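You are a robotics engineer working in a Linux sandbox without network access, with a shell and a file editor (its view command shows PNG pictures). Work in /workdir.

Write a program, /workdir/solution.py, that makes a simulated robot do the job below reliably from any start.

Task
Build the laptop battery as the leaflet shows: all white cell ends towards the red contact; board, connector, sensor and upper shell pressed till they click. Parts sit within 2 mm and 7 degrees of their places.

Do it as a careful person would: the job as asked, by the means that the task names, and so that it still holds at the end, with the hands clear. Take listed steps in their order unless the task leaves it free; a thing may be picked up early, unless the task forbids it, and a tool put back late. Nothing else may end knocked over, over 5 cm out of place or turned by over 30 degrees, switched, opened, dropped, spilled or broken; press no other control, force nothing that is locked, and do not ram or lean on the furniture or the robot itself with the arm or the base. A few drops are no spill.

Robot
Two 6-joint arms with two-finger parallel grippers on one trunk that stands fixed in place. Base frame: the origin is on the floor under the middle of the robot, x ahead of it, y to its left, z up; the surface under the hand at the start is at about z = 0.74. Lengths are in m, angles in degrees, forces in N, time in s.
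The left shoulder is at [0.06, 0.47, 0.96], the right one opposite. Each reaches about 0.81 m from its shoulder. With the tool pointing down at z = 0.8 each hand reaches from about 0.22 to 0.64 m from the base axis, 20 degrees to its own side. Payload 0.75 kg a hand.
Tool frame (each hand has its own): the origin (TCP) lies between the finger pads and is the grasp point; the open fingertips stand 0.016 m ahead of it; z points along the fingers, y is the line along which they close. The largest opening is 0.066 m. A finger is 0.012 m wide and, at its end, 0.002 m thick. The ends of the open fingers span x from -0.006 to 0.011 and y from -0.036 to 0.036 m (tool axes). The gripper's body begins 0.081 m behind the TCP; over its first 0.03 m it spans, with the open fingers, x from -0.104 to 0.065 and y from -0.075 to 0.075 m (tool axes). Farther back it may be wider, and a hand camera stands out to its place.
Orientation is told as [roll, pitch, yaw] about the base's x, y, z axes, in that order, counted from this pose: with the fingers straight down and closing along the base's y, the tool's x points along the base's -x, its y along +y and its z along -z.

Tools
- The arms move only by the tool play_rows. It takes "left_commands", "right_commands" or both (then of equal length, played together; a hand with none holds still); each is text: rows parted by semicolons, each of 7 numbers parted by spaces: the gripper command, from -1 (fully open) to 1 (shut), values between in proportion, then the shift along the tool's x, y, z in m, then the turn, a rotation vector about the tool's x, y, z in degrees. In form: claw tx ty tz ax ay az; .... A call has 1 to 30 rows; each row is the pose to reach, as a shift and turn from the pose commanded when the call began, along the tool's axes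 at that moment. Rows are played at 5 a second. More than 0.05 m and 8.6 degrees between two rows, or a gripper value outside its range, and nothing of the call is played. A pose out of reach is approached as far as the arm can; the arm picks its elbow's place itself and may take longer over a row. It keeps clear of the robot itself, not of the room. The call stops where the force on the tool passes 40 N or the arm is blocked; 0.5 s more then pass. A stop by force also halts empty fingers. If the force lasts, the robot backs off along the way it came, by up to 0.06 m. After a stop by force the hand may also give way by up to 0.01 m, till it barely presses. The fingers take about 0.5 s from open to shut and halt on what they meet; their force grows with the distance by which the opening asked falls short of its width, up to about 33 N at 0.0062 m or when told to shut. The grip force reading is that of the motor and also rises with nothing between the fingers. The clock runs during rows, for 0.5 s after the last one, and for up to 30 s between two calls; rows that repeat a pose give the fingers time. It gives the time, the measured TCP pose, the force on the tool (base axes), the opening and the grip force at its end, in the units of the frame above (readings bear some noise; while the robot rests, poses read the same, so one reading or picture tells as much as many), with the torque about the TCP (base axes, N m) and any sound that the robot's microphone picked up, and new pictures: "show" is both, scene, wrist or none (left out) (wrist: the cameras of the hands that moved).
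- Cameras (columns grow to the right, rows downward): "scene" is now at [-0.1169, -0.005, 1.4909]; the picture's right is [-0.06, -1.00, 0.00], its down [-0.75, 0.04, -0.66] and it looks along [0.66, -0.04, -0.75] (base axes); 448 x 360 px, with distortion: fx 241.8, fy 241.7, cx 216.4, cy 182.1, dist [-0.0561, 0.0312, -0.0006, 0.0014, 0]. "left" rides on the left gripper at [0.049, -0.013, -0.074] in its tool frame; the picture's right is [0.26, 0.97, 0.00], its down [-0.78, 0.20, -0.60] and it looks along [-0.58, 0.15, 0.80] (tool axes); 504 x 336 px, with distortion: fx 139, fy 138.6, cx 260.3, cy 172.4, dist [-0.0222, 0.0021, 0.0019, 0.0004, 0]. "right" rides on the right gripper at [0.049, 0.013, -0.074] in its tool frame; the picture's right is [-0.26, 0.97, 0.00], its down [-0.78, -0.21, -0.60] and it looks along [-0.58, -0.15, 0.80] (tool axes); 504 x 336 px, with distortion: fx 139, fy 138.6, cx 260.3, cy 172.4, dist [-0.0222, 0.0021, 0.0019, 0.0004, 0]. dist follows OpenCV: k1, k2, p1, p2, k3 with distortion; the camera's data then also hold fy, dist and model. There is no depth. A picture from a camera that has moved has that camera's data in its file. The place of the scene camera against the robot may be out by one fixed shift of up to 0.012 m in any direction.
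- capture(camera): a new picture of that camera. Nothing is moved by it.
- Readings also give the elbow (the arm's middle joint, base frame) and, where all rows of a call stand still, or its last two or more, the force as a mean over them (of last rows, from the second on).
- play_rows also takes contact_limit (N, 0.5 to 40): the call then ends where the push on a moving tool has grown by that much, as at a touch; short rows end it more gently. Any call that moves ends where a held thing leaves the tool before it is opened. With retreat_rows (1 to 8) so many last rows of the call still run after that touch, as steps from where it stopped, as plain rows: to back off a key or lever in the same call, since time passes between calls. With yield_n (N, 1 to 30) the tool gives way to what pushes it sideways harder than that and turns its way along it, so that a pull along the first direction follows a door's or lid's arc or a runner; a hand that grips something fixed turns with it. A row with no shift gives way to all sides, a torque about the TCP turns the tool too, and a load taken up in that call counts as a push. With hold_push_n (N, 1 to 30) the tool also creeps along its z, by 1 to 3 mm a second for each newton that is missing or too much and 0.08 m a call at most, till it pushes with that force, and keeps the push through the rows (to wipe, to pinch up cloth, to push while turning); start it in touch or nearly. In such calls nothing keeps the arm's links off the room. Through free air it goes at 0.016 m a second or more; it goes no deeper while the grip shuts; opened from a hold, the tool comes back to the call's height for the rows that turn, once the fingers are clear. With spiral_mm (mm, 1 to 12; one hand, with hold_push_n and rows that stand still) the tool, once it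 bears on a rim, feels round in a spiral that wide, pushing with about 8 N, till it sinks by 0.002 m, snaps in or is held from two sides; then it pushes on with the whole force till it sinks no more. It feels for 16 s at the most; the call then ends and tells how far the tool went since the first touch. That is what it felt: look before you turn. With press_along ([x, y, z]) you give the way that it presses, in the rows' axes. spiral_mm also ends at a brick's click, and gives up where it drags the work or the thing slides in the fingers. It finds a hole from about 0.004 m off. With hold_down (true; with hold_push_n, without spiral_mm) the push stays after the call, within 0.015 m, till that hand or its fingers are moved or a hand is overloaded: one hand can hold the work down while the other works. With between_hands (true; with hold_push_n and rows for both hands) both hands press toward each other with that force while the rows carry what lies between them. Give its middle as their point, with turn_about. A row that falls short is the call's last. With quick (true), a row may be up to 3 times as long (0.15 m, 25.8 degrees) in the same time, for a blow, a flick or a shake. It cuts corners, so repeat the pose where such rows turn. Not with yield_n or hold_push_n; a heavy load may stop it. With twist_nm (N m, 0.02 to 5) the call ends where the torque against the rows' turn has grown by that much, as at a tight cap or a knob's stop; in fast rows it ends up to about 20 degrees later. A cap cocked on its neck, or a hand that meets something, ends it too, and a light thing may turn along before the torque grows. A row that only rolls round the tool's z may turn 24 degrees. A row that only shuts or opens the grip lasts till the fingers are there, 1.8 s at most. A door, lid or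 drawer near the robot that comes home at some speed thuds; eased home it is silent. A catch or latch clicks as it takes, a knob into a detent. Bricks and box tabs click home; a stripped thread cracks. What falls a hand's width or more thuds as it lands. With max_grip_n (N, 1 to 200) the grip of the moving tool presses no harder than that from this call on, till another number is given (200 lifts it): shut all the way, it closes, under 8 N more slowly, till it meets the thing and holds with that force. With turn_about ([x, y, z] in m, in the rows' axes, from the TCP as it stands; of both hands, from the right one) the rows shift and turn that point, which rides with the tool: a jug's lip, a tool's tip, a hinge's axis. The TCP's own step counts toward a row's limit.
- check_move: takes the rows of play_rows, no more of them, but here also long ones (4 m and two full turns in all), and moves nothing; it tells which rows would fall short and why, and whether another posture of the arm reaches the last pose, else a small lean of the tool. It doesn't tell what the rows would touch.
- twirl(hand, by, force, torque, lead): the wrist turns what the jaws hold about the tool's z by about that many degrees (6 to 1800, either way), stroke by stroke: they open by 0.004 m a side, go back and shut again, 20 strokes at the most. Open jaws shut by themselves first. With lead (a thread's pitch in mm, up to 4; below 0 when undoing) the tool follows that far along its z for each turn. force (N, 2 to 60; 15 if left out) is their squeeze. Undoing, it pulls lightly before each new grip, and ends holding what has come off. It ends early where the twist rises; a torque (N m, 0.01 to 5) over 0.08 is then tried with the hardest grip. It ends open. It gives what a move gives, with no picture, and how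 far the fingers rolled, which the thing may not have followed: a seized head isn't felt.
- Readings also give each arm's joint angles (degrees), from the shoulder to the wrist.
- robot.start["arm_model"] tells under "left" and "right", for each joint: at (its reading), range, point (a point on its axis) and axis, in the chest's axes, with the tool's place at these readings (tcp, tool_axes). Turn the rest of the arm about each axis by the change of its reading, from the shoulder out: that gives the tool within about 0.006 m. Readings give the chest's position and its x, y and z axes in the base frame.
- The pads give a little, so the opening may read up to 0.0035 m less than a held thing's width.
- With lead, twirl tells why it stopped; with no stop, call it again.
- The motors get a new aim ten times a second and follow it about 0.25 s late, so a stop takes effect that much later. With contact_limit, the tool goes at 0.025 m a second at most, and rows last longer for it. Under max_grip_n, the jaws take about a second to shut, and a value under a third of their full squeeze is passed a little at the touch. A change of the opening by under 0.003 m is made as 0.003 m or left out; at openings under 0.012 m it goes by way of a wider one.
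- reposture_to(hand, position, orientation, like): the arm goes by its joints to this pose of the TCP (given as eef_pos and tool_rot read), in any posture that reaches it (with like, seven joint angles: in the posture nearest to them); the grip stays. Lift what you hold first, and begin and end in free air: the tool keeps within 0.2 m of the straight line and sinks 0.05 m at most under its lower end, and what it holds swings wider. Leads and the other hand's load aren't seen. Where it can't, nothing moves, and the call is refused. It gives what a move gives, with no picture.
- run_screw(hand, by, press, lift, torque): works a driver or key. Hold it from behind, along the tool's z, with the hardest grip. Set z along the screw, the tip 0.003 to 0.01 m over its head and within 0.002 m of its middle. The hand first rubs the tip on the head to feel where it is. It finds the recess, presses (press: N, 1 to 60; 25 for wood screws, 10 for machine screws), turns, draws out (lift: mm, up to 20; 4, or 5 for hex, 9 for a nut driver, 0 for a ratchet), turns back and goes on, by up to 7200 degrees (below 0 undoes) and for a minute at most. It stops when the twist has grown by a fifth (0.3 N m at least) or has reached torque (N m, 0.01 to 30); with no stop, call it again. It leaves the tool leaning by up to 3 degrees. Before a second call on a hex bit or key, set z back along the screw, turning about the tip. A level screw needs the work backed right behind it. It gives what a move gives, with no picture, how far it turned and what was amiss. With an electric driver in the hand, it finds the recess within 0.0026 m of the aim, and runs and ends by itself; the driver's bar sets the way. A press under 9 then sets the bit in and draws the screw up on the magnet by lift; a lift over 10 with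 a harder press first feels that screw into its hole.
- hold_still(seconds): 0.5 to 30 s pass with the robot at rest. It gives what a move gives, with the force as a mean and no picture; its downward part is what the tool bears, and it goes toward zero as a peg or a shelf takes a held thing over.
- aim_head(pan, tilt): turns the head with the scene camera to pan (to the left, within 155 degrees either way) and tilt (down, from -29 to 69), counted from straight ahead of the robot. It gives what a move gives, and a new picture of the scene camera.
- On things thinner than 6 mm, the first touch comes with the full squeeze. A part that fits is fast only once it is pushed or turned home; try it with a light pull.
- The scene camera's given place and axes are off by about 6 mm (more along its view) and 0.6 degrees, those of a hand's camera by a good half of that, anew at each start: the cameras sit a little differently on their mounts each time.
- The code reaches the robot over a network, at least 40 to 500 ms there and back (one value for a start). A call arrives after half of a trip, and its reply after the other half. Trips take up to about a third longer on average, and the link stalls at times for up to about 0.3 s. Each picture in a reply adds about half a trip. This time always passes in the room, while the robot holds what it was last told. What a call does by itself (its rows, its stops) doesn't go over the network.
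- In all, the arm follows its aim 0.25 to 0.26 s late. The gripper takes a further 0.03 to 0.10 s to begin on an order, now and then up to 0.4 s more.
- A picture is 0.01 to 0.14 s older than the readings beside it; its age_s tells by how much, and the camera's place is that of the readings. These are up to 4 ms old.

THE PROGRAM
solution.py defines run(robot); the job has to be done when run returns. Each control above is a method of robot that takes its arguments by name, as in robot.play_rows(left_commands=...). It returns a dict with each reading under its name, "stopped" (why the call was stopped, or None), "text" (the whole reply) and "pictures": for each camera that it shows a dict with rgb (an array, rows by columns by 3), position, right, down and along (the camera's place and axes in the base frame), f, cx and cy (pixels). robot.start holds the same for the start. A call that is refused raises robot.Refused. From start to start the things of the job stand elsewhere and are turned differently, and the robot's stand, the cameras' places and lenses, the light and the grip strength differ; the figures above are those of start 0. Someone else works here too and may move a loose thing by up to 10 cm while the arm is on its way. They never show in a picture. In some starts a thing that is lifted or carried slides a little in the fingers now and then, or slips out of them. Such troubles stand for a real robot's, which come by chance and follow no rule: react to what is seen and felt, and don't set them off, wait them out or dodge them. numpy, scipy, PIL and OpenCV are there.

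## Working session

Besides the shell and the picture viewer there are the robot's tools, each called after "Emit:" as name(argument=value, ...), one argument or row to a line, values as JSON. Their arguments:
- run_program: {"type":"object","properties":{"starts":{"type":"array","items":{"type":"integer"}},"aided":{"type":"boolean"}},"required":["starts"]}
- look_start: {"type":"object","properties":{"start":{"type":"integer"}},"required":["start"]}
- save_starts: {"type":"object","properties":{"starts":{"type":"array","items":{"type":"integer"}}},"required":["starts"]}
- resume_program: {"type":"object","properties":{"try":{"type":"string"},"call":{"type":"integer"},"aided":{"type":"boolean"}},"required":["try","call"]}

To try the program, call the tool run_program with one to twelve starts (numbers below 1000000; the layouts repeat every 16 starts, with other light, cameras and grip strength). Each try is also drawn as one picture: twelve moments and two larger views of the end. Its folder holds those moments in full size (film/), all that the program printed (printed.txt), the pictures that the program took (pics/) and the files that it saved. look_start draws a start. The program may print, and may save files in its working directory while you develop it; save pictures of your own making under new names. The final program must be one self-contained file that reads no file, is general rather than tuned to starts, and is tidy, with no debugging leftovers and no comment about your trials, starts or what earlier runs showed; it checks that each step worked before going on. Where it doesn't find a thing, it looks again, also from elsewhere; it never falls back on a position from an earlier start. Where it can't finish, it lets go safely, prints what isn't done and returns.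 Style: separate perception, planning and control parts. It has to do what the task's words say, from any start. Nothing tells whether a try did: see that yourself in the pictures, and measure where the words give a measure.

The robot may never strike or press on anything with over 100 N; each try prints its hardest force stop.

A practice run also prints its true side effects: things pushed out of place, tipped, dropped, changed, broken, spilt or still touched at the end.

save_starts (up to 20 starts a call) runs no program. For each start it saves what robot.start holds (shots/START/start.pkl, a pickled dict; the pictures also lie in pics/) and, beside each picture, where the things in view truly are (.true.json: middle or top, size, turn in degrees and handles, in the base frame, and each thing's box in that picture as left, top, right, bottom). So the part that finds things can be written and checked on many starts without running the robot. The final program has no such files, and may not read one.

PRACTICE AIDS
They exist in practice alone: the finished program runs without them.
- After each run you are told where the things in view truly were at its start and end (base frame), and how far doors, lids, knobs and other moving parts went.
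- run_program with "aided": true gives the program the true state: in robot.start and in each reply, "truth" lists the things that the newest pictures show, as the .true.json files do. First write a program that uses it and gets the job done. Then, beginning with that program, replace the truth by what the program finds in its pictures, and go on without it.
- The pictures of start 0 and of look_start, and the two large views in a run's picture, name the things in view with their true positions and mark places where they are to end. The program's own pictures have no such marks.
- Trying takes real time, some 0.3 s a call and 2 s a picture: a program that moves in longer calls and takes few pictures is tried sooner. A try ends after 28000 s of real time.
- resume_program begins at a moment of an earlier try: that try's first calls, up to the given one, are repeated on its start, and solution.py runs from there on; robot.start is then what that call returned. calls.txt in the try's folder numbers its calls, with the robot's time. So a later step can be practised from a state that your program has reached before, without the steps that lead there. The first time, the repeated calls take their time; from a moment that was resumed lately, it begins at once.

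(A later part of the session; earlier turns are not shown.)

```bash
cd /workdir && cat src/i_fit.py src/j_job.py
```

```text
# ======================================================================================
# Control: putting parts into the lower shell
# ======================================================================================

class Fitter(Handler):
    """The joints are too soft and sticky to hit a slot exactly. So one corner of a part goes in
    first, with room to spare, and is then pushed against the slot's end, which guides the rest."""

    SPARE = 2.5

    def check(self, part, view, carried=False):
        """See how the hand stands to the shell, and the part to the hand."""
        self.bench.register(view)
        self.watch(part, view, self.SLIPPED * (1 if carried else part.kind.plain))

    def snapped(self, part):
        return part.kind.catch > 0 and any(arm.clicked for arm in self.rig.arms)

    def put_in(self, part, place):
        kind = part.kind
        self.rig.make_way(part.holder)
        _, spin, entry = self.planner.entry(part, place)
        part.reframe(spin)
        try:
            if not (self.fold_on if kind is LID else self.lead_in)(part, entry):
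                return
        except Trouble:
            if not self.snapped(part):
                raise
        view = self.let_go(part)
        if kind is not LID:
            part.lying = self.bench.seat(place) @ shift(0, 0, 1 + kind.catch / 2)
        if kind is CONNECTOR and not self.snapped(part):
            part.doubt()
        self.review(part, place, view)

    def carry(self, part, tool, slip):
        """Bring a part over the shell, and tell whether it is still held as it was."""
        planned = part.in_hand
        self.check(part, self.rig.travel(part.holder, tool, show=True), True)
        return np.less(distance(planned, part.in_hand), (slip, 8)).all()

    def lead_in(self, part, entry):
        """Bring a part into its slot and press it home; False if that has to be planned anew."""
        arm, kind = part.holder, part.kind

        def tool(*where, **how):
            return entry.pose(*where, **how) @ inv(part.in_hand)

        if not self.carry(part, tool(kind.mouth + 20, 1, self.SPARE), 3):
            return False
        part.twins, part.evidence = part.twins[:1], part.evidence[:1]
        if kind in (CONNECTOR, SENSOR):
            self.feel_height(part, entry, tool)
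        for across in 0, 0, 0.6, -0.6, 0, 1.2, -1.2, 0, 0.6, -0.6:
            if self.lead_toe(part, entry, tool, across) and self.lower_heel(part, entry, tool):
                if kind is CELL or self.work_down(part, entry, tool):
                    break
            if self.snapped(part):
                break
            arm.relax()
        else:
            self.planner.tried.append(arm.tool)
            raise Trouble("the %s does not find its slot" % kind.name)
        if kind.catch and not self.snapped(part):
            self.press(part, arm, -self.bench.shell[:3, 0])
        return True

    def feel_height(self, part, entry, tool):
        """Stand a part on the wall beside its slot, which tells how far out the hand's height is."""
        arm, wall = part.holder, RIM - FLOOR
        self.check(part, arm.move(tool(wall + 6, across=-2.2), 4, show=True))
        arm.settle(tool(wall + 3.5, across=-2.2), 0.9)
        arm.move(tool(wall - 5.5, across=-2.2), 2.5, free=False)
        error = np.mean(entry.state(part.pose)[:2]) - wall
        note("felt", entry.state(part.pose), "error %.1f" % error)  #dev
        if abs(error) < 3.5:
            entry.seat = shift(error * Z) @ entry.seat

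    def lead_toe(self, part, entry, tool, across):
        """Dip the toe, and tell whether it has gone into the slot."""
        arm, top = part.holder, max(part.kind.mouth, RIM - FLOOR)
        self.check(part, arm.move(tool(top + 5, 1, self.SPARE, across), 4, show=True))
        tolerance = 1.2 - 0.6 * np.abs(entry.aside)
        arm.settle(tool(top + 3, 1, self.SPARE, across), tolerance, part.in_hand @ entry.toe)
        note("hover", entry.state(part.pose))  #dev
        arm.move(tool(entry.deep - 0.4, 1, self.SPARE, across), 2.5, free=False)
        note("dip", entry.state(part.pose), "wanted %.1f" % entry.deep)  #dev
        return entry.state(part.pose).toe < (entry.deep + top) / 2

    def lower_heel(self, part, entry, tool):
        """Push the toe against the slot's end and let the heel down; tell whether it has gone in.
        A tall part is pushed less, or it would turn in the fingers."""
        arm, ease = part.holder, min(1, 9 / part.kind.half[2])
        for force in 0.8, 1.6, 2.6:
            arm.bear(tool(entry.deep - 0.4, 1), ease * force * (entry.ahead - 0.7 * Z), 3)
            state = entry.state(part.pose)
            note("slide", state)  #dev
            if state.back < -4:
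                return False
            if state.back > 1.2 and force < 2.5:
                continue
            arm.bear(tool(entry.low, entry.slant), ease * force * (entry.ahead - Z))
            note("heel", entry.state(part.pose))  #dev
            if entry.state(part.pose).heel < part.kind.mouth - 1.2:
                arm.bear(tool(entry.last), 0.4 * entry.ahead, 3)
                note("level", entry.state(part.pose))  #dev
                return True
        return False

    def work_down(self, part, entry, tool):
        """Rock a part under a light push till it is down, and tell whether it is."""
        arm, kind, height = part.holder, part.kind, np.inf
        enough = (kind.catch + kind.mouth) / 2 if kind.catch else 3.2
        for amount in 0, 1, 1.8, 2.5:
            for along, across in ((1, 1), (-1, -1), (1, -1), (-1, 1)) if amount else ():
                push = amount * (0.5 * along * entry.ahead + 0.3 * across * entry.aside)
                arm.bear(tool(0, yaw=along * across * amount * 15 / kind.half[1]), push - 2.5 * Z, rest=0)
            self.check(part, arm.bear(tool(0), -2.5 * Z, show=True))
            note("down", entry.state(part.pose))  #dev
            before, height = height, max(entry.state(part.pose)[:2])
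            if height < kind.catch + 1.2 or before - 0.4 < height < enough or self.snapped(part):
                break
        return height < enough

    def press(self, part, arm, inward):
        """Press down harder and harder till a part clicks. A slight slant keeps the shell from tipping."""
        start = arm.tool
        for force in range(6, 27 if part.kind.catch else 9, 2):
            arm.bear(start, force * (0.08 * inward - Z), 1)
            note("press", force, "reads %.0f" % arm.force, -arm.miss(start))  #dev
            if self.snapped(part) or arm.force > 33 or np.linalg.norm(arm.miss(start)) > 7:
                break

    def review(self, part, place, view):
        """See whether a part that has been let go sits in its place. A click is proof of that."""
        bench, spread = self.bench, part.kind.plain * np.array([1, 1, 3, 3, 3, 1.5])
        bench.register(view)
        if self.snapped(part):
            return bench.seat_part(part, place)
        seen = bench.locate(part, [view], spread)
        for goal in () if seen else self.planner.closer_sights(view.arm, part.lying[:3, 3]):
            view = self.rig.travel(view.arm, goal, show=True)
            bench.register(view)
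            seen = seen or bench.locate(part, [view], 2 * spread)
        offset = bench.offset(part, place)
        note("review", part.kind.name, offset.ravel(), seen)  #dev
        if not seen:
            bench.lose(part)
            raise Trouble("the %s is not in its place" % part.kind.name)
        if not part.kind.catch and max(np.abs(offset[:, :2]).max(), offset[:, 2].max()) < 3:
            bench.seat_part(part, place)

    def is_started(self, part, place):
        """Whether a loose part is in its slot, but not home, and pressing on it may help."""
        offset = self.bench.offset(part, place)
        return part.presses < 3 and np.abs(offset[:, :2]).max() < 2.5 and offset[:, 2].max() < part.kind.mouth - 1.0

    def press_home(self, part, place):
        """Press with the fingertips on a part that is in its slot."""
        bench, kind = self.bench, part.kind
        heights = bench.offset(part, place)[:, 2]
        along = 0.5 * min(kind.half[1], 50) * np.clip(heights[1] - heights[0], -1, 1)
        across = heading(part.lying[:3, 1]) - 90
        part.presses += 1

        def point():
            return apply(part.lying, along * Y) + kind.half[2] * Z

        cost, arm, tool = self.planner.touch(part, [point() + 3 * Z], (across, across + 180))
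        if np.isinf(cost):
            raise Trouble("the %s cannot be pressed" % kind.name)
        self.rig.make_way(arm)
        tool, arm.opening = shift(-point() - 3 * Z) @ tool, 36
        view = self.rig.travel(arm, drawn_back(shift(point()) @ tool, 25), show=True)
        bench.register(view)
        bench.locate(part, [view], self.NEAR / 2)
        arm.opening = 0
        self.touch(arm, shift(point()) @ tool)
        self.press(part, arm, -bench.shell[:3, 0])
        part.lying = shift((bench.seat(place)[2, 3] - part.lying[2, 3]) / 2 * Z) @ part.lying
        self.review(part, place, self.lift_off(arm))

    def fold_on(self, lid, entry):
        """Hook a front corner of the upper shell over the lip, draw it up to the lip, and fold it down.
        It is pressed at once only if it is held near its middle. False if that has to be planned anew."""
        arm, seat, grip = lid.holder, entry.seat, (inv(lid.in_hand) @ TIP)[1, 3]
        end, central = 1 if grip > 0 else -1, abs(grip) < 62
        corners = LID.half * [(-1, end, -1), (-1, -end, -1), (1, end, -1), (1, -end, -1)]
        inward = seat[:3, 0] - end * seat[:3, 1]

        def tool(height, out=(0, 0), tilt=0.0, roll=0.0):
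            tipped = about(shift(corners[0]), [0, 0, 0, -end * tilt, -roll, 0])
            return seat @ shift(-out[0], end * out[1], height) @ tipped @ inv(lid.in_hand)

        def state():
            return apply(inv(seat) @ lid.pose, corners) - corners

        if not self.carry(lid, tool(26, (65, 0)), 5):
            return False
        arm.move(tool(22), 15)
        arm.settle(tool(20, (0, 0), 0.7, 4), 1.0)
        arm.move(tool(6, (0.5, 0.5), 0.7, 4), 4)
        for count, out in enumerate([(1, 1), (1, 1), (2, 2), (0.3, 2), (2, 0.3)]):
            if count:
                arm.relax()
            arm.move(tool(4.5, out, 0.7, 4), 3, free=False)
            arm.settle(tool(4, out, 0.7, 4), 0.8)
            note("lid hover", state().ravel())  #dev
            arm.bear(tool(-1, out, 0.7, 4), -1.0 * Z, 3)
            note("lid corner", state().ravel())  #dev
            arm.bear(tool(0, (0, 0), 0.7, 4), 1.5 * inward - 1.5 * Z, 3)
            note("lid drawn", state().ravel())  #dev
            arm.bear(tool(0, (0, 0), 0, 4), 1.5 * inward - 2 * Z, 2)
            note("lid edge", state().ravel())  #dev
            arm.bear(tool(0), 1.0 * inward - 3 * Z, 4)
            note("lid folded", state().ravel())  #dev
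            self.check(lid, arm.bear(tool(0), -4 * Z, show=True))
            note("lid seen", state().ravel())  #dev
            level = state()[:, 2].max() < 5.5
            if central:
                self.press(lid, arm, 0 * X)
            note("lid pressed", state().ravel())  #dev
            if self.snapped(lid) or level and (count > 1 or not central):
                break
        return True
# ======================================================================================
# The job
# ======================================================================================

class Job:
    """Takes the steps of the leaflet in their order, each till its part is seen in place."""

    MOVES, SEARCHES, DEAR = 24, 4, 12.0

    def __init__(self, robot):
        self.rig = Rig(robot)
        self.bench, self.planner, self.hands = self.rig.bench, self.rig.planner, Fitter(self.rig)
        self.steps = [(kind, place) for kind in KINDS for place in kind.places]

    def done(self, place):
        return any(part.place is place for part in self.bench.parts)

    def loose(self, kind):
        return [part for part in self.bench.parts if part.kind is kind and part.place is None]

    def fill(self, kind, place):
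        searches = pulls = 0
        self.rig.listen()
        for _ in range(self.MOVES):
            trace_move(self)  #dev
            try:
                parts = self.loose(kind)
                held = [part for part in parts if part.holder]
                started = [part for part in parts if not part.holder and self.hands.is_started(part, place)]
                if not parts:
                    searches += 1
                    if searches > self.SEARCHES:
                        return
                    self.rig.search(kind, searches > 1)
                elif started:
                    self.hands.press_home(started[0], place)
                else:
                    near = [part for part in parts if np.abs(self.bench.offset(part, place)).max() < 40]
                    plans = [(*self.planner.holds(part, place), part) for part in held or near or parts]
                    cost, series, part = min(plans, key=lambda plan: plan[0])
                    note("plan", kind.name, "%.1f" % cost, series and [(g.arm.side, g.in_air) for g in series], part.pose[:3, 3])  #dev
                    if not held and (series is None or cost > self.DEAR and pulls < 2 and kind is not CELL):
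                        pulls += 1
                        self.hands.pull_nearer(part)
                    else:
                        self.advance(part, place, series)
            except Trouble as trouble:
                note("TROUBLE", trouble)  #dev
                self.recover()
            if self.done(place):
                return

    def advance(self, part, place, series):
        if not part.holder:
            self.hands.pick(part, series[0])
        elif series is None:
            self.hands.set_down(part)
        elif len(series) == 1:
            self.hands.put_in(part, place)
        elif series[1].in_air:
            self.hands.hand_over(part, *series[:2])
        else:
            self.hands.set_down(part, series[1])

    def recover(self):
        """After trouble: notice what has been dropped, and get the hands clear of things, empty ones first."""
        for part in [part for part in self.bench.parts if part.holder and part.dropped]:
            self.bench.lose(part)
        holders = [part.holder for part in self.bench.parts]
        for arm in sorted(self.rig.arms, key=lambda arm: arm in holders):
            try:
                if arm in holders:
                    arm.move(shift(0, 0, 20) @ arm.tool, 5, free=False)
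                elif distance(arm.tool, self.rig.parked(arm))[0] > 40:
                    arm.grip(min(arm.gap + 8, OPEN) if arm.gap > 0.5 and arm.opening == 0 else arm.opening)
                    arm.move(drawn_back(arm.tool, 40), 8, free=False)
            except Trouble:
                pass

    def work(self):
        self.rig.get_ready()
        for kind, place in self.steps:
            trace_step(self, kind, place)  #dev
            self.fill(kind, place)
            if not self.done(place):
                note("GAVE UP", kind.name); self.clear_away(); continue  #dev
                raise Trouble("the %s could not be fitted" % kind.name)

    def clear_away(self):
        """Set down what is still held, and take the hands away."""
        for _ in range(3):
            try:
                for part in [part for part in self.bench.parts if part.holder]:
                    self.hands.set_down(part)
                for arm in self.rig.arms:
                    self.rig.park(arm)
                return
            except Trouble:
                self.recover()


def run(robot):
    job = Job(robot)
    trace_start(job)  #dev
    try:
        job.work()
    except Trouble as trouble:
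        print("Stopped: %s." % trouble)
    job.clear_away()
    left = [kind.name for kind, place in job.steps if not job.done(place)]
    print("Not done: %s." % ", ".join(left) if left else "The battery is built.")
    trace_end()  #dev
```

```bash
cd /workdir && cat src/f_plan.py
```

```text
# ======================================================================================
# Planning: grasps, room for the hand, and ways through the air
# ======================================================================================

FINGER_POINTS = np.array([(x, y, z) for z in (16, 13, 10, 6, 1, -6, -16, -32, -55)
                          for x in np.linspace(max(-2.1 - 0.37 * (16 - z), -25.6), 7.8 + 0.22 * (16 - z), 3)
                          for y in (0.1 + 0.102 * (16 - z), 1.5 + 0.44 * (16 - max(z, -38)))])
BODY = Shape().box((-104, 68), (-75, 75), (-125, -79), BLACK).box((-45, 45), (-45, 45), (-240, -111), BLACK)
BODY_POINTS = np.array([(x, y, -79) for x in np.linspace(-104, 68, 8) for y in np.linspace(-75, 75, 7)]
                       + [(x, y, -125) for x in (-104, -18, 68) for y in (-75, 0, 75)]
                       + [(x, y, z) for x in (-45, 45) for y in (-45, 45) for z in (-170, -240)])


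def finger_cloud(openings):
    """The points of both fingers, for each opening."""
    one = FINGER_POINTS + np.multiply.outer(np.asarray(openings, float) / 2, Y)[..., None, :]
    return np.concatenate([one, one * [1, -1, 1]], -2)


def hand_cloud(opening):
    return np.r_[finger_cloud(opening), BODY_POINTS]


def clearance(points, solids):
    """The least distance of each set of points from (shape, pose) solids, up to 30 mm."""
    flat = points.reshape(-1, 3)
    least = np.full(len(flat), 30.0)
    for shape, T in solids:
        corners = apply(T, np.concatenate(shape.corners))
        near = np.flatnonzero(flat[:, 2] < corners[:, 2].max() + 30)
        near = near[((flat[near] > corners.min(0) - 30) & (flat[near] < corners.max(0) + 30)).all(1)]
        if len(near):
            least[near] = np.minimum(least[near], shape.clearance(apply(inv(T), flat[near])))
    return least.reshape(points.shape[:-1]).min(-1)


def pointing(tip, yaw=0.0, lean=0.0, towards=0.0):
    """The tool pose with the fingertips at a place, pointing down and, by lean, towards a heading."""
    return shift(tip) @ turn(Z, towards) @ turn(Y, -lean) @ turn(Z, yaw - towards) @ DOWN @ inv(TIP)


def drawn_back(tool, way):
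    return tool @ shift(0, 0, -way)


def spread_for(width):
    """The opening with which fingers come to a part of that width."""
    return np.minimum(np.where(width < 10, width + 12, width + 9.5), OPEN)


def loosened(kind, width):
    """The opening with which fingers leave a part."""
    return np.minimum(width + (4 if kind is CELL else 9), OPEN)


def hands_apart(tool, width, tools, widths):
    """How much room a hand leaves each of some others on one part, while either is open."""
    room = np.full(len(tools), np.inf)
    for opening, openings in (width, spread_for(widths)), (spread_for(width), widths):
        theirs, mine = inv(tool) @ tools, inv(tools) @ tool
        bodies = np.minimum(BODY.clearance(apply(theirs, BODY_POINTS)), BODY.clearance(apply(mine, BODY_POINTS)))
        room = np.minimum(room, bodies.min(1) / 3 - 3)
        for points, gap in ((apply(theirs, finger_cloud(openings)), opening),
                            (apply(mine, finger_cloud(opening)), openings[:, None])):
            room = np.minimum(room, BODY.clearance(points).min(1) - 6)
            points[..., 1] = np.abs(points[..., 1]) - gap / 2
            room = np.minimum(room, FINGERS[1].clearance(points).min(1))
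    return room


class Grasp(collections.namedtuple("Grasp", "arm tool width in_air", defaults=[False])):
    """An arm's hold on a part: the tool's pose in the part's frame, the width in the fingers,
    and whether the part is taken from the other hand or from the table."""


class Grasps:
    """All ways to hold a kind of part, with a cost for being off the middle or aslant."""

    def __init__(self, kind):
        half, found = kind.half, []
        for close, entry, side in itertools.product(range(3), range(3), (-1, 1)):
            if close == entry or half[close] > 29 or (kind in (CELL, LID) and (close, entry, side) != (0, 2, 1)):
                continue
            along = 3 - close - entry
            last = half[along] - 5
            offsets = np.linspace(-last, last, 2 * int(last / 12) + 3)
            if kind is BOARD and close == 0:
                offsets = CHIPS if entry == 2 else ()
            across, normal = np.eye(3)[close], side * np.eye(3)[entry]
            for lean, offset, flip in itertools.product(range(-40, 41, 10), offsets, (-1, 1)):
                corner = 5 * abs(np.sin(np.radians(lean)))
                depth = min({CELL: 12.0, LID: 9.0}.get(kind, 7.0), 2 * half[entry] - corner)
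                ahead = apply(turn(across, lean), -normal)
                tip = normal * (half[entry] - depth) + offset * np.eye(3)[along]
                axes = np.c_[np.cross(flip * across, ahead), flip * across, ahead]
                cost = (lean / (35 if half[entry] > 4 else 25)) ** 2 + 2 * (offset / (half[along] + 15)) ** 2
                found.append((pose(axes, tip) @ inv(TIP), 2 * half[close], cost))
        self.tools, self.widths, self.costs = map(np.array, zip(*found))
        self.spun = kind.alike[:, None] @ self.tools
        self.sides = kind.alike if kind is CELL else [UPRIGHT, FACE_UP, FACE_DOWN, *(turn(X, a) for a in (90, 180, 270))]

    def side_for(self, tool):
        """How a part comes to lie when it is set down by a hand that holds it so."""
        return min(self.sides, key=lambda side: (side @ tool)[2, 2])

    def passing(self, tool, width):
        """For each grasp: the cost of taking the part over with it from a hand that holds it so,
        and the tool pose for that."""
        spun = self.spun[::1 + len(self.spun) // 20]
        apart = np.degrees(np.arccos((spun[..., :3, 2] @ tool[:3, 2]).clip(-1, 1)))
        able = (apart > 65) & (apart < 135) & (np.linalg.norm((spun @ TIP - tool @ TIP)[..., :3, 3], axis=-1) > 5)
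        room = np.zeros(able.shape)
        room[able] = hands_apart(tool, width, spun[able], np.broadcast_to(self.widths, able.shape)[able])
        room /= np.where(np.abs(spun[..., :3, 1] @ tool[:3, 1]) > 0.8, 4, 1)
        cost = np.where(room > 1, 2 / room.clip(1, 6) + ((apart - 95) / 50) ** 2, np.inf)
        return cost.min(0), spun[cost.argmin(0), np.arange(len(self.tools))]

    def cost_like(self, tool):
        return self.costs[np.linalg.norm((self.spun - tool)[..., :3, :] / (1, 1, 1, 30), axis=(2, 3)).min(0).argmin()]

    @functools.lru_cache(maxsize=None)
    def passing_from(self, index):
        return self.passing(self.tools[index], self.widths[index])


GRASPS = {kind: Grasps(kind) for kind in KINDS}


class Entry:
    """The way of a part into its seat with one end, the toe, ahead of the other, the heel.
    deep: how high the toe is as it slides. low, slant: its height and the share of the tilt as the heel goes in.
    Neither may bring the part to bear on its catch."""

    State = collections.namedtuple("State", "toe heel back across")

    def __init__(self, kind, seat, end):
        self.kind, self.seat, self.end = kind, seat, end
        self.toe, self.heel = (shift(0, side * kind.half[1], -kind.half[2]) for side in (end, -end))
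        self.ahead, self.aside = end * seat[:3, 1], seat[:3, 0]
        rise = 2 * kind.half[1] * np.sin(np.radians(kind.tilt))
        self.deep = max(kind.mouth - rise, kind.catch - 0.3 * rise)
        self.slant = min(0.6, (kind.mouth - kind.catch - 2.4) / (0.7 * rise))
        self.low = max(self.deep - 1, kind.catch - 0.3 * self.slant * rise - 0.5)
        self.last = 8.0 if kind is CELL else 0.0

    def pose(self, height, tilt=0.0, back=0.0, across=0.0, yaw=0.0):
        """The part with its toe that far over, behind and beside its place, and a share of the tilt."""
        tilted = about(self.toe, [0, 0, 0, -self.end * tilt * self.kind.tilt, 0, 0])
        return self.seat @ shift(across, -self.end * back, height) @ tilted @ turn(Z, yaw)

    def state(self, T):
        toe, heel = ((inv(self.seat @ point) @ T @ point)[:3, 3] for point in (self.toe, self.heel))
        return self.State(toe[2], heel[2], -self.end * toe[1], toe[0])


class Planner:
    """Plans within what the bench knows."""

    REGRASP, FEW = 2.0, 14

    def __init__(self, bench, arms):
        self.bench, self.arms, self.tried = bench, arms, []

    def other(self, arm):
        return self.arms[1] if arm is self.arms[0] else self.arms[0]

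    @staticmethod
    def closeness(tools, poses, way):
        """For a stack of tool poses: from 0 for each that is far from some poses to 1 for each that is the same."""
        return sum(np.exp(-np.linalg.norm((tools - T)[..., :3, :] / (0.6, 0.6, 0.6, way), axis=(-2, -1))) for T in poses)

    def stand_cost(self, arm, tools, openings, but=None, spare=1.0):
        """What it costs to have the tool at a stack of poses; infinite where it cannot be.
        Plans for later keep something to spare, so that a closer look does not upset them."""
        cost, able = np.full(tools.shape[:-2], np.inf), tools[..., 2, 2] < -0.6 - 0.06 * spare
        margin = np.zeros(able.shape)
        margin[able] = np.minimum(arm.calibration.margin(tools[able]),
                                  arm.calibration.margin(drawn_back(tools[able], 35)) + 1)
        able &= margin > 2.5 * spare
        if able.any():
            solids, chosen = self.bench.solids(but), tools[able]
            tips, body = apply(chosen, finger_cloud(np.broadcast_to(openings, able.shape)[able])), apply(chosen, BODY_POINTS)
            beside = clearance(tips, solids)
            over = np.minimum(clearance(body, solids), body[..., 2].min(1) - TABLE_Z)
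            depth = self.bench.clutter.depth(body) if self.bench.clutter else 0
            cost[able] = np.where((tips[..., 2].min(1) > TABLE_Z - 5 + 2 * spare) & (beside > spare - 0.8) & (over > 6 * spare),
                                  2 / (1 + beside.clip(0)) ** 2 + 8 / over.clip(3) + 4 / margin[able].clip(2)
                                  + 3 * (1 + chosen[:, 2, 2]) + 0.1 * depth + 10 * self.closeness(chosen, arm.mishaps, 60),
                                  np.inf)
        return cost

    def pick_costs(self, arm, part, but=None):
        """For each symmetry and grasp. A grasp like one that has been tried in vain costs more, and
        so does one with a finger higher than the other: a cell would roll out under it."""
        grasps = GRASPS[part.kind]
        tools = part.lying @ grasps.spun
        return (self.stand_cost(arm, tools, spread_for(grasps.widths), but or part) + grasps.costs
                + 2 * self.closeness(tools, self.tried, 20) + 50 * np.abs(tools[..., 2, 1]) ** 3)

    def place_costs(self, arm, part, place, tools, widths, spare=1.0):
        """For each end that may lead, each symmetry and each of the tool poses."""
        kind, costs = part.kind, []
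        tools = np.where((widths < 2 * kind.half[0] + 1)[:, None, None], kind.alike[:, None] @ tools, np.eye(4))
        entries = [Entry(kind, self.bench.seat(place), end) for end in (1, -1)]
        home = self.stand_cost(arm, entries[0].pose(entries[0].last) @ tools, loosened(kind, widths), part, spare)
        for entry in entries:
            costs.append(np.full(home.shape, np.inf))
            able = np.isfinite(home)
            leading = entry.pose(entry.deep, 1, 1.5) @ tools[able]
            costs[-1][able] = 0.6 * home[able] + 3 * self.closeness(leading, self.tried, 20) + 0.4 * self.stand_cost(
                arm, leading, np.broadcast_to(widths, able.shape)[able], part, spare)
        return np.array(costs)

    def entry(self, part, place):
        """The cost, the symmetry and the way for putting a part in as it is held; or None."""
        costs = self.place_costs(part.holder, part, place, inv(part.in_hand)[None], np.array([part.width]), 0.0)[..., 0]
        end, spin = np.unravel_index(costs.argmin(), costs.shape)
        if np.isfinite(costs.min()):
            return costs.min(), inv(part.kind.alike[spin]), Entry(part.kind, self.bench.seat(place), (1, -1)[end])

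    def holds(self, part, place):
        """The least cost of bringing a part to its place, and the series of grasps for that: it may change
        hands twice, of which the first time by way of the table. If it is held, that grasp is the first."""
        grasps, plans, starts = GRASPS[part.kind], [(np.inf, None)], []
        ends = {arm: self.place_costs(arm, part, place, grasps.tools, grasps.widths).min((0, 1)) + 2 * grasps.costs
                for arm in self.arms}
        if part.holder:
            held, direct = Grasp(part.holder, inv(part.in_hand), part.width), self.entry(part, place)
            starts.append((0.0, held, UPRIGHT, lambda: grasps.passing(held.tool, held.width)))
            plans += [(direct[0] + 2 * grasps.cost_like(held.tool), [held])] if direct else []
        for arm in () if part.holder else self.arms:
            costs = self.pick_costs(arm, part)
            spins, costs = part.kind.alike[costs.argmin(0)], costs.min(0)
            for k in {*self.cheapest(costs), *self.cheapest(costs + ends[arm])[:1]}:
                grasp = Grasp(arm, spins[k] @ grasps.tools[k], grasps.widths[k])
                starts.append((costs[k], grasp, spins[k], functools.partial(grasps.passing_from, k)))
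                plans.append((costs[k] + ends[arm][k], [grasp]))
        best, fee = min(plans, key=lambda plan: plan[0]), self.REGRASP + 0.5 * part.regrasps
        starts.sort(key=lambda start: start[0])
        for cost, *start in starts:
            best = self.by_hand_over(part, ends, best, fee, cost + fee + 5 * (part.kind is LID), *start)
        for cost, grasp, *_ in starts[:4]:
            best = self.by_stopover(part, ends, best, fee, cost + fee + grasps.cost_like(grasp.tool), grasp)
        return best

    def by_hand_over(self, part, ends, best, fee, start, grasp, spin, passing):
        """The best plan so far, or a better one in which the other hand takes over from that grasp."""
        grasps, giver, taker = GRASPS[part.kind], grasp.arm, self.other(grasp.arm)
        if start + min(ends[taker].min(), fee + ends[giver].min()) >= best[0]:
            return best
        onward, tools = passing()
        options = [(start + (onward + ends[taker])[k], k, None) for k in self.cheapest(onward + ends[taker])[:3]]
        for last in self.cheapest(ends[giver]) if part.kind not in (CELL, LID) else ():
            rest = start + fee + ends[giver][last]
            if rest < best[0]:
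                via = onward + grasps.costs + grasps.passing_from(last)[0]
                options += [(rest + via[k], k, last) for k in self.cheapest(via)[:2]]
        for cost, k, last in sorted(options, key=lambda option: option[0]):
            series = [grasp, Grasp(taker, spin @ tools[k], grasps.widths[k], True)]
            series += [] if last is None else [Grasp(giver, spin @ grasps.tools[last], grasps.widths[last], True)]
            if cost < best[0] and all(self.meeting(*pair) is not None for pair in zip(series, series[1:])):
                return cost, series
        return best

    def by_stopover(self, part, ends, best, fee, start, grasp):
        """The best plan so far, or a better one in which the part is set down from that grasp."""
        grasps, options = GRASPS[part.kind], []
        above = np.where((part.kind is CELL) | ((grasps.side_for(grasp.tool) @ grasps.tools)[:, 2, 2] < -0.7), 0, np.inf)
        for arm in self.arms:
            options += [(ends[arm][k], [Grasp(arm, grasps.tools[k], grasps.widths[k])])
                        for k in self.cheapest(ends[arm] + above)[:2]]
            for last in self.cheapest(np.where(above, ends[arm], np.inf))[:4] if start + fee + 1 < best[0] else ():
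                via = fee + ends[arm][last] + grasps.costs + grasps.passing_from(last)[0] + above
                options += [(via[k], [Grasp(self.other(arm), grasps.tools[k], grasps.widths[k]),
                                      Grasp(arm, grasps.tools[last], grasps.widths[last], True)])
                            for k in self.cheapest(via)[:1]]
        for cost, series in sorted(options, key=lambda option: option[0]):
            if start + cost + 1 < best[0] and (len(series) == 1 or self.meeting(*series) is not None):
                cost += start + self.stopover(part, grasp, series[0])[0]
                best = min(best, (cost, [grasp, *series]), key=lambda plan: plan[0])
        return best

    def cheapest(self, costs):
        order = np.argsort(costs)[:self.FEW]
        return order[np.isfinite(costs[order])].tolist()

    def trial_poses(self):
        chance, poses = np.random.default_rng(0), np.tile(np.eye(4), (20000, 1, 1))
        poses[:, :3, :3] = Rotation.random(len(poses), chance).as_matrix()
        poses[:, :3, 3] = chance.uniform((330, -50, 830), (420, 50, 980), (len(poses), 3))
        return poses

    def meeting(self, giving, taking):
        """A pose in the air for a part, at which both hands can hold it; or None."""
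        poses = self.trial_poses
        for grasp in giving, taking:
            ahead = poses[:, :3, :3] @ grasp.tool[:3, 2]
            poses = poses[(ahead[:, 2] < -0.2) & (ahead[:, 1] * grasp.arm.sign < -0.3)]
        cost = 0.008 * poses[:, 2, 3]
        for grasp in giving, taking:
            tools, calibration = poses @ grasp.tool, grasp.arm.calibration
            margin = np.minimum(calibration.margin(tools), calibration.margin(drawn_back(tools, 60)))
            body = apply(tools, BODY_POINTS[[0, 6, 49, 55, 56, 58, 62, 64]]).min(1)
            able = (margin > 6) & (body[:, 2] > TABLE_Z + 50) & (body[:, 0] > 180)
            cost += np.where(able, 10 / margin.clip(1) + (1 + tools[:, 2, 2]) ** 2 + np.abs(tools[:, 0, 2] - 0.2), np.inf)
        return poses[cost.argmin()] if np.isfinite(cost).any() else None

    def room_for(self, part, poses):
        """How much bare table there is round a part at each of some poses."""
        points = apply(poses, part.kind.cloud)
        return np.minimum(self.bench.clutter.at(self.bench.clutter.room, points).min(1),
                          clearance(points, self.bench.solids(part)))

    def stopover(self, part, giving, taking=None):
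        """The cost and the pose of a place on the table where a hand can set a part down, and
        where it can be taken again with a given grasp."""
        kind, chance, side = part.kind, np.random.default_rng(0), GRASPS[part.kind].side_for(giving.tool)
        poses = np.tile(np.eye(4), (8000, 1, 1))
        poses[:, :3, :3] = Chain.spin(2, chance.uniform(-180, 180, len(poses)))
        poses[:, :2, 3] = chance.uniform((270, -300), (640, 300), (len(poses), 2))
        poses[:, 2, 3] = TABLE_Z + (kind.half[2] if kind is CELL else np.abs(side[2, :3]) @ kind.half)
        holds = [giving._replace(tool=side @ giving.tool)]
        holds += [taking if kind is CELL else taking._replace(tool=side @ taking.tool)] if taking else []
        for arm, tool, *_ in holds:
            poses = poses[arm.calibration.margin(poses @ tool) > 4]
        room = self.room_for(part, poses @ side) if len(poses) else np.zeros(0)
        poses, room = poses[room > 8][:300], room[room > 8][:300]
        cost = 12 / room + sum(self.stand_cost(arm, poses @ tool, spread_for(width), part) for arm, tool, width, _ in holds)
        return (cost.min(), poses[cost.argmin()] @ side) if np.isfinite(cost).any() else (np.inf, None)

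    def touch(self, part, points, yaws=range(0, 360, 30)):
        """The cost, the arm and the tool pose for bringing shut fingers to the first of some points on a part,
        and on to the others."""
        tools = np.array([pointing(points[0], yaw, lean, towards) for yaw in yaws
                          for lean, towards in [(0, 0), *itertools.product(range(8, 49, 8), range(-90, 91, 15))]])
        costs = np.array([np.mean([self.stand_cost(arm, shift(point - points[0]) @ tools, 0.0, part, 0.5)
                                   for point in points], 0) for arm in self.arms])
        arm, k = np.unravel_index(costs.argmin(), costs.shape)
        return costs.min(), self.arms[arm], tools[k]

    def pull(self, part):
        """The arm, the tool pose behind a part, the way to draw it nearer and where it will then lie; or None."""
        T, best = part.lying, (np.inf, None)
        for side in (shift(T[:3, 3]) @ turn(Z, heading(T[:3, 1]) + 90 * quarter) for quarter in range(4)):
            half = np.abs(apply(inv(side) @ T, np.concatenate(part.kind.shape.corners))).max(0)
            levers = np.linspace(8 - half[1], half[1] - 8, 5) if half[1] > 40 else [0.0]
            for lever, gap in itertools.product(levers if side[0, 0] > 0.4 else (), (16, 12, 8)):
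                tip = apply(side, (half[0] + gap - 7 * (part.kind is CELL), lever, max(half[2] - 2, 3 - half[2])))
                touch, arm, tool = self.touch(part, [tip, tip - 50 * side[:3, 0]])
                for length in (30, 55, 80) if touch - gap / 4 < best[0] else ():
                    spread = 0.64 * (half[0] ** 2 + half[1] ** 2)
                    share = length / (lever ** 2 + spread)
                    moved = Part(part.kind, about(side, [-share * spread, 0, 0, 0, 0, np.degrees(share * lever)]) @ T)
                    pick = min(self.pick_costs(other, moved, part).min() for other in self.arms)
                    cost = (touch - gap / 4 + min(pick, 14 - length / 40) + length / 60
                            + 0.3 * max(10 - self.room_for(part, moved.lying[None])[0], 0))
                    if cost < best[0]:
                        best = cost, (arm, tool, -(length + gap / 2) * side[:3, 0], moved.lying)
        return best[1]

    def sights(self, arm, seed):
        """Five poses from which a hand sees much of the lower shell, in postures as unlike as may be."""
        chance, shell = np.random.default_rng(seed), self.bench.shell
        tools = np.array([pointing(shell[:3, 3] + (x, arm.sign * y, z), *angles) for x, y, z, *angles in
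                          chance.uniform((-90, 0, 55, -180, 0, -180), (30, 170, 90, 180, 30, 180), (2000, 6))])
        tools = tools[np.isfinite(self.stand_cost(arm, tools, OPEN))]
        seen = apply(inv(tools) @ shell, [(x, y, 10) for x in (-25, 25) for y in np.linspace(-110, 110, 12)])
        seen = ((abs(seen[..., 0] - 57) < 53) & (abs(seen[..., 1]) < 130)).sum(1)
        tools = tools[seen >= np.percentile(seen, 70)]
        q = arm.calibration.posture(tools) * [2, 2, 1, 2, 2, 0.6]
        chosen = [abs(q[:, 3:] - [0, 140, 0]).sum(1).argmin()]
        for _ in range(4):
            chosen.append(np.linalg.norm(q[:, None] - q[chosen], axis=2).min(1).argmax())
        return tools[sorted(chosen, key=lambda k: q[k, 5])]

    def best_sights(self, arm, tools, costs, apart):
        """Up to three of some poses for looking from, well apart from each other."""
        costs = (costs + self.stand_cost(arm, tools, OPEN) + self.bench.clutter.depth(apply(tools, hand_cloud(OPEN)))
                 + abs(arm.calibration.posture(tools)[:, 5]) / 90)
        chosen = []
        while len(chosen) < 3 and costs.min() < 9:
            chosen.append(tools[costs.argmin()])
            costs[np.linalg.norm(tools[:, :2, 3] - chosen[-1][:2, 3], axis=1) < apart] = np.inf
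        return chosen

    def tools_round(self, spot, low, high, lean, count):
        """Poses by chance, with the fingertips in a box round a spot on the table."""
        chance = np.random.default_rng(len(self.bench.decoys))
        offsets, angles = chance.uniform(low, high, (count, 3)), chance.uniform((-180, 0, -180), (180, lean, 180), (count, 3))
        return np.array([pointing(np.r_[spot[:2], TABLE_Z] + offset, *angle) for offset, angle in zip(offsets, angles)])

    def closer_sights(self, arm, spot):
        """Low poses from which a hand sees the table round a spot."""
        tools = self.tools_round(spot, (-110, -110, 70), (70, 110, 120), 30, 1000)
        aim = apply(inv(tools), [np.r_[spot[:2], TABLE_Z]])[:, 0]
        return self.best_sights(arm, tools, np.hypot(aim[:, 0] - 55, aim[:, 1]) / 20, 70)

    def side_sights(self, arm, part):
        """Poses from which a hand sees one of a part's long edges squarely and at full length."""
        T, half = part.lying, part.kind.half
        tools, worth = self.tools_round(T[:3, 3], (-80, -80, 15), (80, 80, 60), 45, 6000), []
        for side in 1, -1:
            ends = apply(inv(tools) @ T, half * [(0, -1, side), (0, 1, side)])
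            rays, seen = ends - arm.mount[:3, 3], apply(inv(arm.mount), ends)
            pixels = seen[..., :2] / seen[..., 2:].clip(1)
            free = np.isinf(cast(fingers(UPRIGHT, OPEN), arm.mount[:3, 3], rays.reshape(-1, 3))[0]).reshape(-1, 2)
            facing = -side * (rays.mean(1) * (T[:3, 2] @ tools[:, :3, :3])).sum(1) / np.linalg.norm(rays.mean(1), axis=1)
            shown = (facing > 0.5) & (free & (np.abs(pixels) < (1.5, 1.05)).all(-1)).all(1)
            worth.append(shown * facing * np.linalg.norm(pixels[:, 0] - pixels[:, 1], axis=1))
        worth = np.max(worth, 0) * (clearance(apply(tools, hand_cloud(OPEN)), self.bench.solids()) > 10)
        return self.best_sights(arm, tools, 1 / (worth + 1e-6), 30)

    def route(self, arm, goal):
        """Joint postures from where the arm is to a pose, on the lowest way that clears everything."""
        ends = arm.q, arm.calibration.posture(goal)
        held = [part for part in self.bench.parts if part.holder is arm]
        cloud = np.concatenate([hand_cloud(arm.opening)] + [apply(part.in_hand, part.kind.cloud) for part in held])
        other, best = self.other(arm), None
        for height in (0, 70, 110, 160, 220) if self.bench.clutter else (100,):
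            vias = [ends[0], *(self.raised(arm, q, height) for q in ends), ends[1]]
            path = np.concatenate([self.joint_steps(arm, a, b) for a, b in zip(vias, vias[1:]) if a is not b])
            if not self.bench.clutter:
                return path
            points = apply(arm.calibration.tool(np.r_[[ends[0]], path]), cloud)
            room = np.min([clearance(points, self.bench.solids() + other.solids()), points[..., 2].min(1) - TABLE_Z,
                           30 - self.bench.clutter.depth(points)], 0)
            tips = points[:, 0]
            way = [np.linalg.norm(tips - tips[k], axis=1) for k in (0, -1)]
            wanted = np.min([np.full(len(room), 28), room[0] - 3 + 0.2 * way[0], room[-1] - 3 + 0.2 * way[1]], 0)
            lack = (wanted - room).max()
            if lack <= 0:
                return path
            if best is None or lack < best[0] - 1:
                best = lack, path
        return best[1]

    @staticmethod
    def raised(arm, q, height):
        """The posture with the fingertips at least that high over the table."""
        tool = arm.calibration.tool(q)
        lift = TABLE_Z + height - (tool @ TIP)[2, 3]
        if lift <= 0:
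            return q
        inward = unit((arm.chain.shoulder - tool[:3, 3]) * (1, 1, 0))
        tools = np.array([shift(lift * Z + way * inward) @ tool for way in range(0, 100, 5)])
        return arm.calibration.posture(tools[arm.calibration.margin(tools).clip(max=4).argmax()]).clip(Chain.LOW, Chain.HIGH)

    @staticmethod
    def joint_steps(arm, a, b):
        sweep = arm.chain.forward(a + np.linspace(0, 1, 13)[:, None] * (b - a))
        length, angle = np.sum([distance(A, B) for A, B in zip(sweep, sweep[1:])], 0)
        count = int(max(length / 36, angle / 7.5)) + 1
        return a + np.linspace(0, 1, count + 1)[1:, None] * (b - a)
```

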